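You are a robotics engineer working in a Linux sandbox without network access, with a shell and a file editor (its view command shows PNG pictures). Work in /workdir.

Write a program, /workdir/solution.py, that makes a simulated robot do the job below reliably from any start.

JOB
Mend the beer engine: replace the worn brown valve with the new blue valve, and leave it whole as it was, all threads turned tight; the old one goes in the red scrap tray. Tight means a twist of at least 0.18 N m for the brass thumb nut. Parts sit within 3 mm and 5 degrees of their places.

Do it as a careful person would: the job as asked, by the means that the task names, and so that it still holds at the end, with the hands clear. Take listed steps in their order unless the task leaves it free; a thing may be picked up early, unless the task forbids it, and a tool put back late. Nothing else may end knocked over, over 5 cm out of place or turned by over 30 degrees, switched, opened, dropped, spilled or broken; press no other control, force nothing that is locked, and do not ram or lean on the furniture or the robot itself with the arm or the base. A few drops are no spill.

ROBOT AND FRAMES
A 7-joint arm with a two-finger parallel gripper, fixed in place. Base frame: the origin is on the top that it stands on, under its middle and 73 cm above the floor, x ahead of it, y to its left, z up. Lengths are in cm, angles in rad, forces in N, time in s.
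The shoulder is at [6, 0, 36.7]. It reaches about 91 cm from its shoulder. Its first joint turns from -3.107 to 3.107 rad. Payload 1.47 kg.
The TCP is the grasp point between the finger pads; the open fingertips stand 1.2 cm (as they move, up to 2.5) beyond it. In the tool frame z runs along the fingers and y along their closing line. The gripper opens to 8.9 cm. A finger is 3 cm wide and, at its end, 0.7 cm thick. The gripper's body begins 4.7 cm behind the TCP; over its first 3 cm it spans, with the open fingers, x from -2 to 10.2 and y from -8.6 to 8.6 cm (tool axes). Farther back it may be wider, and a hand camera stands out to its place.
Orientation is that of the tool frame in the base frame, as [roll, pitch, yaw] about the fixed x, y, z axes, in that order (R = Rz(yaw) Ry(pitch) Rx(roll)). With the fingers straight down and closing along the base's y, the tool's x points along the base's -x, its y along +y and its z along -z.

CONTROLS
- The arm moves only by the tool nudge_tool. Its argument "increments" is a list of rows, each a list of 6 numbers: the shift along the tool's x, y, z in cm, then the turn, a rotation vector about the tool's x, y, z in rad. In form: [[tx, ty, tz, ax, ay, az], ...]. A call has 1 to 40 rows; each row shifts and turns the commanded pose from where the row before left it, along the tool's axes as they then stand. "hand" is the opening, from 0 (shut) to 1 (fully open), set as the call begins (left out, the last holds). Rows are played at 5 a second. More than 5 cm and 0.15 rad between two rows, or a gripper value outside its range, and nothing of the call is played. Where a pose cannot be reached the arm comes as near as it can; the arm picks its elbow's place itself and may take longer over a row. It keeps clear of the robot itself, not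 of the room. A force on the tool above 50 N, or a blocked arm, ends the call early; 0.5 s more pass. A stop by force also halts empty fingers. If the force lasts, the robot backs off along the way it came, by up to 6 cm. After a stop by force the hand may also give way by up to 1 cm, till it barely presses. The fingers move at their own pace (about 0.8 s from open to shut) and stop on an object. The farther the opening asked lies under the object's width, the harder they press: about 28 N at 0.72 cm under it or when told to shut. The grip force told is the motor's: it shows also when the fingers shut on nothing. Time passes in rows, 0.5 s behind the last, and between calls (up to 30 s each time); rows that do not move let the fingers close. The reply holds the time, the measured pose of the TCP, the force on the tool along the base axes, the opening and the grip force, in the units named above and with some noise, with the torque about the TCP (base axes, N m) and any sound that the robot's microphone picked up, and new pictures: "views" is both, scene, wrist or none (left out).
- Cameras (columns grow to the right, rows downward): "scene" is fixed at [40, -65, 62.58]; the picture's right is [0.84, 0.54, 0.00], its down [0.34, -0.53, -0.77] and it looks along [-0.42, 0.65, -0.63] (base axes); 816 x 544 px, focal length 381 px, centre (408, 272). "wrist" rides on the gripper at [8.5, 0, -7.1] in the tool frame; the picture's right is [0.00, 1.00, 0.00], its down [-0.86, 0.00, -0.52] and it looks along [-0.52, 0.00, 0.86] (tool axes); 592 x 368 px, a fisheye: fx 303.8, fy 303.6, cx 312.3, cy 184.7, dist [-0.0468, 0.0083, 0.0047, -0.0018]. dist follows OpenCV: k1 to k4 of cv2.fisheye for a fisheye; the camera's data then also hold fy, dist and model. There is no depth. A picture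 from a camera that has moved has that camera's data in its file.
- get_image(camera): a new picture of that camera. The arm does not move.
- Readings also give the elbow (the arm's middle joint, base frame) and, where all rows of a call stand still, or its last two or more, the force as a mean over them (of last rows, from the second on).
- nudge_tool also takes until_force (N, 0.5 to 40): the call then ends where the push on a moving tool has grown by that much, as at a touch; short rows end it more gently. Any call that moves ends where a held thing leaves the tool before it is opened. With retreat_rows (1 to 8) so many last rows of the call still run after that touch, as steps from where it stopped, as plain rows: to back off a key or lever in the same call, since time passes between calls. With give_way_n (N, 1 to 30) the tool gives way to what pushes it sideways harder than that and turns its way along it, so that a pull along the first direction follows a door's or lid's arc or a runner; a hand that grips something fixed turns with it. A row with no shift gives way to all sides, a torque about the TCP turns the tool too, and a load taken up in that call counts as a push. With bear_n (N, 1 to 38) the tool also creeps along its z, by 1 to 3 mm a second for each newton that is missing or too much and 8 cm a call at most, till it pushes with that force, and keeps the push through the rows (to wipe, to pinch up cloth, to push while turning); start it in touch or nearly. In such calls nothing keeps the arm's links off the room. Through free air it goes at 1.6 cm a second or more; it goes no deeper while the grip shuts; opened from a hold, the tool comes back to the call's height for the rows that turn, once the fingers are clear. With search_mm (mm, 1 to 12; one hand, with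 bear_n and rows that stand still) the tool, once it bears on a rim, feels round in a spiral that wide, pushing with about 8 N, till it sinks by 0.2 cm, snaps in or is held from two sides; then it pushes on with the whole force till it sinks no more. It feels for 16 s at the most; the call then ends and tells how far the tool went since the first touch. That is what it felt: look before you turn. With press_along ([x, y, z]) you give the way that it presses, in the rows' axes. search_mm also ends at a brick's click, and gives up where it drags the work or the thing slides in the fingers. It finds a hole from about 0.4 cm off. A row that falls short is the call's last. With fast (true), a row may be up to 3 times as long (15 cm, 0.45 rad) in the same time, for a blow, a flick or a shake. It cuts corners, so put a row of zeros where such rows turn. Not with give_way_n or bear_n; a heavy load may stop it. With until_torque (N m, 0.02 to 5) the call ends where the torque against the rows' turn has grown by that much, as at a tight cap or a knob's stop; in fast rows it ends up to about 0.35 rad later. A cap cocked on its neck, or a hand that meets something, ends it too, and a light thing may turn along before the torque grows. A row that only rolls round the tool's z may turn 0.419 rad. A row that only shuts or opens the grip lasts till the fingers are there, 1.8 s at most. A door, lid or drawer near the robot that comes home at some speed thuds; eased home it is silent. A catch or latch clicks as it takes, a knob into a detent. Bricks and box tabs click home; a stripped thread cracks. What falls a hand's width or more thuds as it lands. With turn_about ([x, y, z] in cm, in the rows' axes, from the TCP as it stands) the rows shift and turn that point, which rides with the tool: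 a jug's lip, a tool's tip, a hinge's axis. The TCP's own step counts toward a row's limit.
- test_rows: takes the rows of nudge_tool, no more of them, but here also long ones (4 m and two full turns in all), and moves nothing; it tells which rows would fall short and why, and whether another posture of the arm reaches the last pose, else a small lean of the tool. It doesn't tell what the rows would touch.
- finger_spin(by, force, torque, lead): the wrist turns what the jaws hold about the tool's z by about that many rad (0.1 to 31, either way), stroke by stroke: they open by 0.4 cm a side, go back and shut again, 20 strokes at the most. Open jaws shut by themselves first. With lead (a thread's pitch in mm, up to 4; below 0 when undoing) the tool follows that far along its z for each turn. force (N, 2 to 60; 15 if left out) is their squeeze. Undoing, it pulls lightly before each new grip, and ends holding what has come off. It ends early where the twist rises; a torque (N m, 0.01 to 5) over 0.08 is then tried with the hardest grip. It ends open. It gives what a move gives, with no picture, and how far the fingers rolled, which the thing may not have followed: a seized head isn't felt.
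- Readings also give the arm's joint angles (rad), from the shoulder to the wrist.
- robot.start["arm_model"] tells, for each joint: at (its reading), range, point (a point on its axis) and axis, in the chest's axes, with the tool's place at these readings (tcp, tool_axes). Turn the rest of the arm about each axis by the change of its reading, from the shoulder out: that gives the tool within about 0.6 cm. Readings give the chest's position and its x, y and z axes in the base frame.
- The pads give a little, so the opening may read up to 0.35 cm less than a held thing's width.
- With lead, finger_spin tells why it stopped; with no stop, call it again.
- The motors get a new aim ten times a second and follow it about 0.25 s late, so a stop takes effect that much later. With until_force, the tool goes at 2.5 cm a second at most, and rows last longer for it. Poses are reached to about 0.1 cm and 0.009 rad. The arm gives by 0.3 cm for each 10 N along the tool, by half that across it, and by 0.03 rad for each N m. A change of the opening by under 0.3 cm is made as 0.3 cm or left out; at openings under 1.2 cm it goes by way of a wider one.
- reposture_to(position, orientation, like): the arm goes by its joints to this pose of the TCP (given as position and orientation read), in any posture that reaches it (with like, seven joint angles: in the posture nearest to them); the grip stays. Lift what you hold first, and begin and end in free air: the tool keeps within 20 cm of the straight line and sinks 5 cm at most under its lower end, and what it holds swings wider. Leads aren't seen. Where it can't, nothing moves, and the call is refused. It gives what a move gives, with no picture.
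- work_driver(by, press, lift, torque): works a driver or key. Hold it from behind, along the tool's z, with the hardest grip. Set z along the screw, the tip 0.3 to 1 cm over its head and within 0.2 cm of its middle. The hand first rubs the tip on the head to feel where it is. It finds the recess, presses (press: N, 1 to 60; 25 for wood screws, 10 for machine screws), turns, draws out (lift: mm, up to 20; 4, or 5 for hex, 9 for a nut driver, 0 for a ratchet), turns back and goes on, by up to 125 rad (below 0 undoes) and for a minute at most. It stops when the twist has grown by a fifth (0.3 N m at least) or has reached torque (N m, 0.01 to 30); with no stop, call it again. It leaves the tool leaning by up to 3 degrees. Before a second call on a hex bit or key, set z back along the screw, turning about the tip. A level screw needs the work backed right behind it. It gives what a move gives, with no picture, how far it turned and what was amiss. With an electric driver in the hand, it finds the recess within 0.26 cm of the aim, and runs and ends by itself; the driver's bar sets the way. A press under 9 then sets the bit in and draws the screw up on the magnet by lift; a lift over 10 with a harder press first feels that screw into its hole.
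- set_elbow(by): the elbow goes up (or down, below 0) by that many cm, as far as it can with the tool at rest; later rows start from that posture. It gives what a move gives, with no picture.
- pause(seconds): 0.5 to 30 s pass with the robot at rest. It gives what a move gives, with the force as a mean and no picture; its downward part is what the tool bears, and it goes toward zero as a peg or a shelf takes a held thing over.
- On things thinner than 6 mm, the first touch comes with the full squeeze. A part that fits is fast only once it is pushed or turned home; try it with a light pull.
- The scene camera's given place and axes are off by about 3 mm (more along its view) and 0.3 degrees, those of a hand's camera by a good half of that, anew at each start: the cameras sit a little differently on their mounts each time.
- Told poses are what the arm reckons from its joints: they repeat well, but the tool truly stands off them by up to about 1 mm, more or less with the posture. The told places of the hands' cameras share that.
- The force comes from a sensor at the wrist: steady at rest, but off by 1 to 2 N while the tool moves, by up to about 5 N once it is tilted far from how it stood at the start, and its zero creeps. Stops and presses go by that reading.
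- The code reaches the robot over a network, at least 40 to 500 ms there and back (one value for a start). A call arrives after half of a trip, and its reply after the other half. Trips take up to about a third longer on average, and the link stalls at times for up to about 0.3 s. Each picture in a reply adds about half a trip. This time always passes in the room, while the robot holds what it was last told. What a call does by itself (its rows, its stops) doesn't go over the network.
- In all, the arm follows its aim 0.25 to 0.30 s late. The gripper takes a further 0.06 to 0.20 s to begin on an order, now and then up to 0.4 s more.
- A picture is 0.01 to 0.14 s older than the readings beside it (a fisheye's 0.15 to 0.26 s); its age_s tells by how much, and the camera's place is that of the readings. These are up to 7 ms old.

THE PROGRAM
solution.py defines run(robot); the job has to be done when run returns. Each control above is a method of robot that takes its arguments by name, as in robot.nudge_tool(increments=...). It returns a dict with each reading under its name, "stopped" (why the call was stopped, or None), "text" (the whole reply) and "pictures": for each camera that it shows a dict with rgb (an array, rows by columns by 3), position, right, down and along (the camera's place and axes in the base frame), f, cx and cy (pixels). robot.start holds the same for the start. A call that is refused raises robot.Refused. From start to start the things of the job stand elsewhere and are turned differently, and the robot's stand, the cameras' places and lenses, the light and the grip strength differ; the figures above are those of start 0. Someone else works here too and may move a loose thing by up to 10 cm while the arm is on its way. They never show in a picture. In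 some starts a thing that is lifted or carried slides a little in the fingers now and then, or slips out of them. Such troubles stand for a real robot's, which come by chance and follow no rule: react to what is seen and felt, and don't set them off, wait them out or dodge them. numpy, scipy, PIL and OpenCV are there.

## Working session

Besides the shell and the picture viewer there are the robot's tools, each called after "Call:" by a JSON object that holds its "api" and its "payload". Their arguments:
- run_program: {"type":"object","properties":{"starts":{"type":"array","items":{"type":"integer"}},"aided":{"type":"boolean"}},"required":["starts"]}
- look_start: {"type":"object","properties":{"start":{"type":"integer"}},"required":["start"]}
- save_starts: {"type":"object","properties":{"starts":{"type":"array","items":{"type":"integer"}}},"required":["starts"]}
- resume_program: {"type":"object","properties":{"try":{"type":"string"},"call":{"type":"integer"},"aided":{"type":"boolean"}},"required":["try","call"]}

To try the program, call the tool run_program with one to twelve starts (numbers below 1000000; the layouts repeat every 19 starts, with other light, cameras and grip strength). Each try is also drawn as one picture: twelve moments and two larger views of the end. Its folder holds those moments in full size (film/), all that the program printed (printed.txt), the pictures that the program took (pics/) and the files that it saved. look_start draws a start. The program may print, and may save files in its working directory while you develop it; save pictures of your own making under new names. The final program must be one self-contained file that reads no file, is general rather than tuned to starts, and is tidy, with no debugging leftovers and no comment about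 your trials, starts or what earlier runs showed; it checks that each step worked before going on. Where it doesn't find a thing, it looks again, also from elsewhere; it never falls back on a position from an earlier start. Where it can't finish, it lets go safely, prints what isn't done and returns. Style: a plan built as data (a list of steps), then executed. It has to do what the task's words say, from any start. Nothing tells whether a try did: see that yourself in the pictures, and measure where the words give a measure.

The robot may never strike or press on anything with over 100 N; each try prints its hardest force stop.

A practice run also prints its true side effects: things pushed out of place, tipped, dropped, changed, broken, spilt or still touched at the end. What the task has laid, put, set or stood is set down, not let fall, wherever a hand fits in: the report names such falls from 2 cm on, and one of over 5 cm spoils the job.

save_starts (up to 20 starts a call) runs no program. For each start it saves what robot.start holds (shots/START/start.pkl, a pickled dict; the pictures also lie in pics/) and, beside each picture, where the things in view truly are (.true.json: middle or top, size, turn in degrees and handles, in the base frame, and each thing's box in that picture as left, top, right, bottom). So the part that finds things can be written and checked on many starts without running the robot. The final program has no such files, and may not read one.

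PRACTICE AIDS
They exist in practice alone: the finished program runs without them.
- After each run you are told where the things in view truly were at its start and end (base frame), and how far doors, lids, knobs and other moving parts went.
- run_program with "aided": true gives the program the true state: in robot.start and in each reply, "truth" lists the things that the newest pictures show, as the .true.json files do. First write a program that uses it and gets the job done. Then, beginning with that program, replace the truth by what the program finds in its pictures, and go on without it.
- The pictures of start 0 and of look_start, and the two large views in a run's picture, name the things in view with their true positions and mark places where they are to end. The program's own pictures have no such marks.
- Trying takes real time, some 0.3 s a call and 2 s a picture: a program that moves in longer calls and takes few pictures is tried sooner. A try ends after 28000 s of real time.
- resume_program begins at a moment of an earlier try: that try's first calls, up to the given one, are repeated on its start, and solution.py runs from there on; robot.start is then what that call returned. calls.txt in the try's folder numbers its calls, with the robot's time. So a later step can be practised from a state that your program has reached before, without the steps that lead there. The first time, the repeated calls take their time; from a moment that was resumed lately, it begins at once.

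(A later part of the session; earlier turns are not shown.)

```bash
cd /workdir && sed -n 1,40p solution.py && tail -n 90 solution.py
```

```text
"""Mend the beer engine: take it apart, change the valve, and build it up again.

Lengths are in cm, angles in rad, forces in N. Places are in the robot's base frame, whose z = 0 is
the bench top. The engine's own frame has its origin under the barrel and x along the tie rods.
"""
from contextlib import suppress
from dataclasses import dataclass, replace
from functools import cache, cached_property
from itertools import product

import cv2
import numpy as np
from scipy import ndimage
from scipy.optimize import least_squares
from scipy.sparse.csgraph import dijkstra
from scipy.spatial import KDTree
from scipy.spatial.transform import Rotation

UP = np.array([0.0, 0.0, 1.0])

BASE = (10.0, 6.0, 0.6)         # the engine's base: half length, half width, top
ROD_X = 4.6                     # the tie rods stand this far from the engine's middle
ROD_TOP = 12.8
BLOCK_TOP = 2.2                 # of the block that the barrel stands on
NUT_TOP = 12.9
NUT_RESTS = 12.0                # height of the foot of a nut that lies loose on its thread
PITCH = 0.1                     # of the tie rods' thread
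LEAFLET_WIDTH = 42.0
LEAFLET_LEAN = 0.44             # it leans back by at least this much
SHOULDER = np.array([6.0, 0.0, 0.0])
STAND = (-13.5, 14.0, -13.2, 21.6, 10.0)    # the robot's own stand: from x, to x, from y, to y, top
MAST = np.array([-10.0, 17.0, 0.0])         # on the stand


class Trouble(Exception):
    """A step that cannot be finished."""


def wrap(angle):
    return (angle + np.pi) % (2 * np.pi) - np.pi
        arm.jaws(NUT.opening)
        self.rise(NUT_TOP + 4.5)
        if twists[-5] < TIGHT - 0.07:
            raise Trouble(f"the {name} does not come tight")

    def withdraw(self):
        self.rise(28.0)

    # ---- mishaps

    def free_hand(self):
        """Puts down what is held, or lets go of what is gripped."""
        self.check_hold()
        if self.hold:
            self.draw_out()
            self.park()
        elif self.arm.reading["grasp_force"] > 5:
            self.arm.jaws(self.arm.width + 1.0)

    def put_in_order(self):
        """Frees the hand, finds what is lost, and stands on the bench whatever has fallen over or onto the engine."""
        self.free_hand()
        for thing in sorted(self.things.values(), key=lambda each: each.kind is not TRAY):
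            if thing.pose is None and thing.kind is TRAY:
                self.seek(thing, thing.last, 25)
            elif thing.pose is None:
                self.search(thing)
            for passes_left in range(5, -1, -1):
                if self.on_bench(thing) or self.at_home(thing) or self.scrapped(thing):
                    break
                if not passes_left:
                    raise Trouble(f"the {thing.name} cannot be stood up")
                self.pick_up(thing)
                self.park()

    def do(self, action, *names):
        """Carries out a step of the plan; after a mishap puts things in order and takes the step up again."""
        for tries_left in range(6, -1, -1):
            try:
                self.put_in_order()
                return getattr(self, action)(*names)
            except (Trouble, self.robot.Refused) as trouble:
                if not tries_left:
                    raise
                print(f"Trying again: {trouble}.")

    def lower_load(self):
        """Lets go of what is still held, on whatever lies under it."""
        if self.hold and not self.sink(-1.0) and self.arm.reading["stopped"]:
            self.let_go(self.held_pose())

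    def give_up(self):
        for action in (self.free_hand, self.lower_load, self.withdraw):
            with suppress(Trouble, self.robot.Refused):
                action()


PLAN = [
    ("find_engine",),
    ("measure_engine",),
    ("survey_bench",),
    ("unscrew", "near nut"),
    ("unscrew", "far nut"),
    ("remove", "top plate"),
    ("remove", "piston"),
    ("remove", "barrel"),
    ("scrap", "old valve"),
    ("fit_valve", "new valve"),
    ("fit_barrel", "barrel"),
    ("fit_piston", "piston"),
    ("fit_plate", "top plate"),
    ("run_on", "far nut"),
    ("run_on", "near nut"),
    ("tighten", "near nut"),
    ("tighten", "far nut"),
    ("tighten", "near nut"),
    ("withdraw",),
]


def run(robot):
    job = Job(robot)
    for index, step in enumerate(PLAN):
        try:
            job.do(*step)
        except (Trouble, robot.Refused) as trouble:
            job.give_up()
            print(f"Stopped: {trouble}. Not done:", "; ".join(" ".join(step) for step in PLAN[index:]))
            return
    print("The beer engine is mended.")
```

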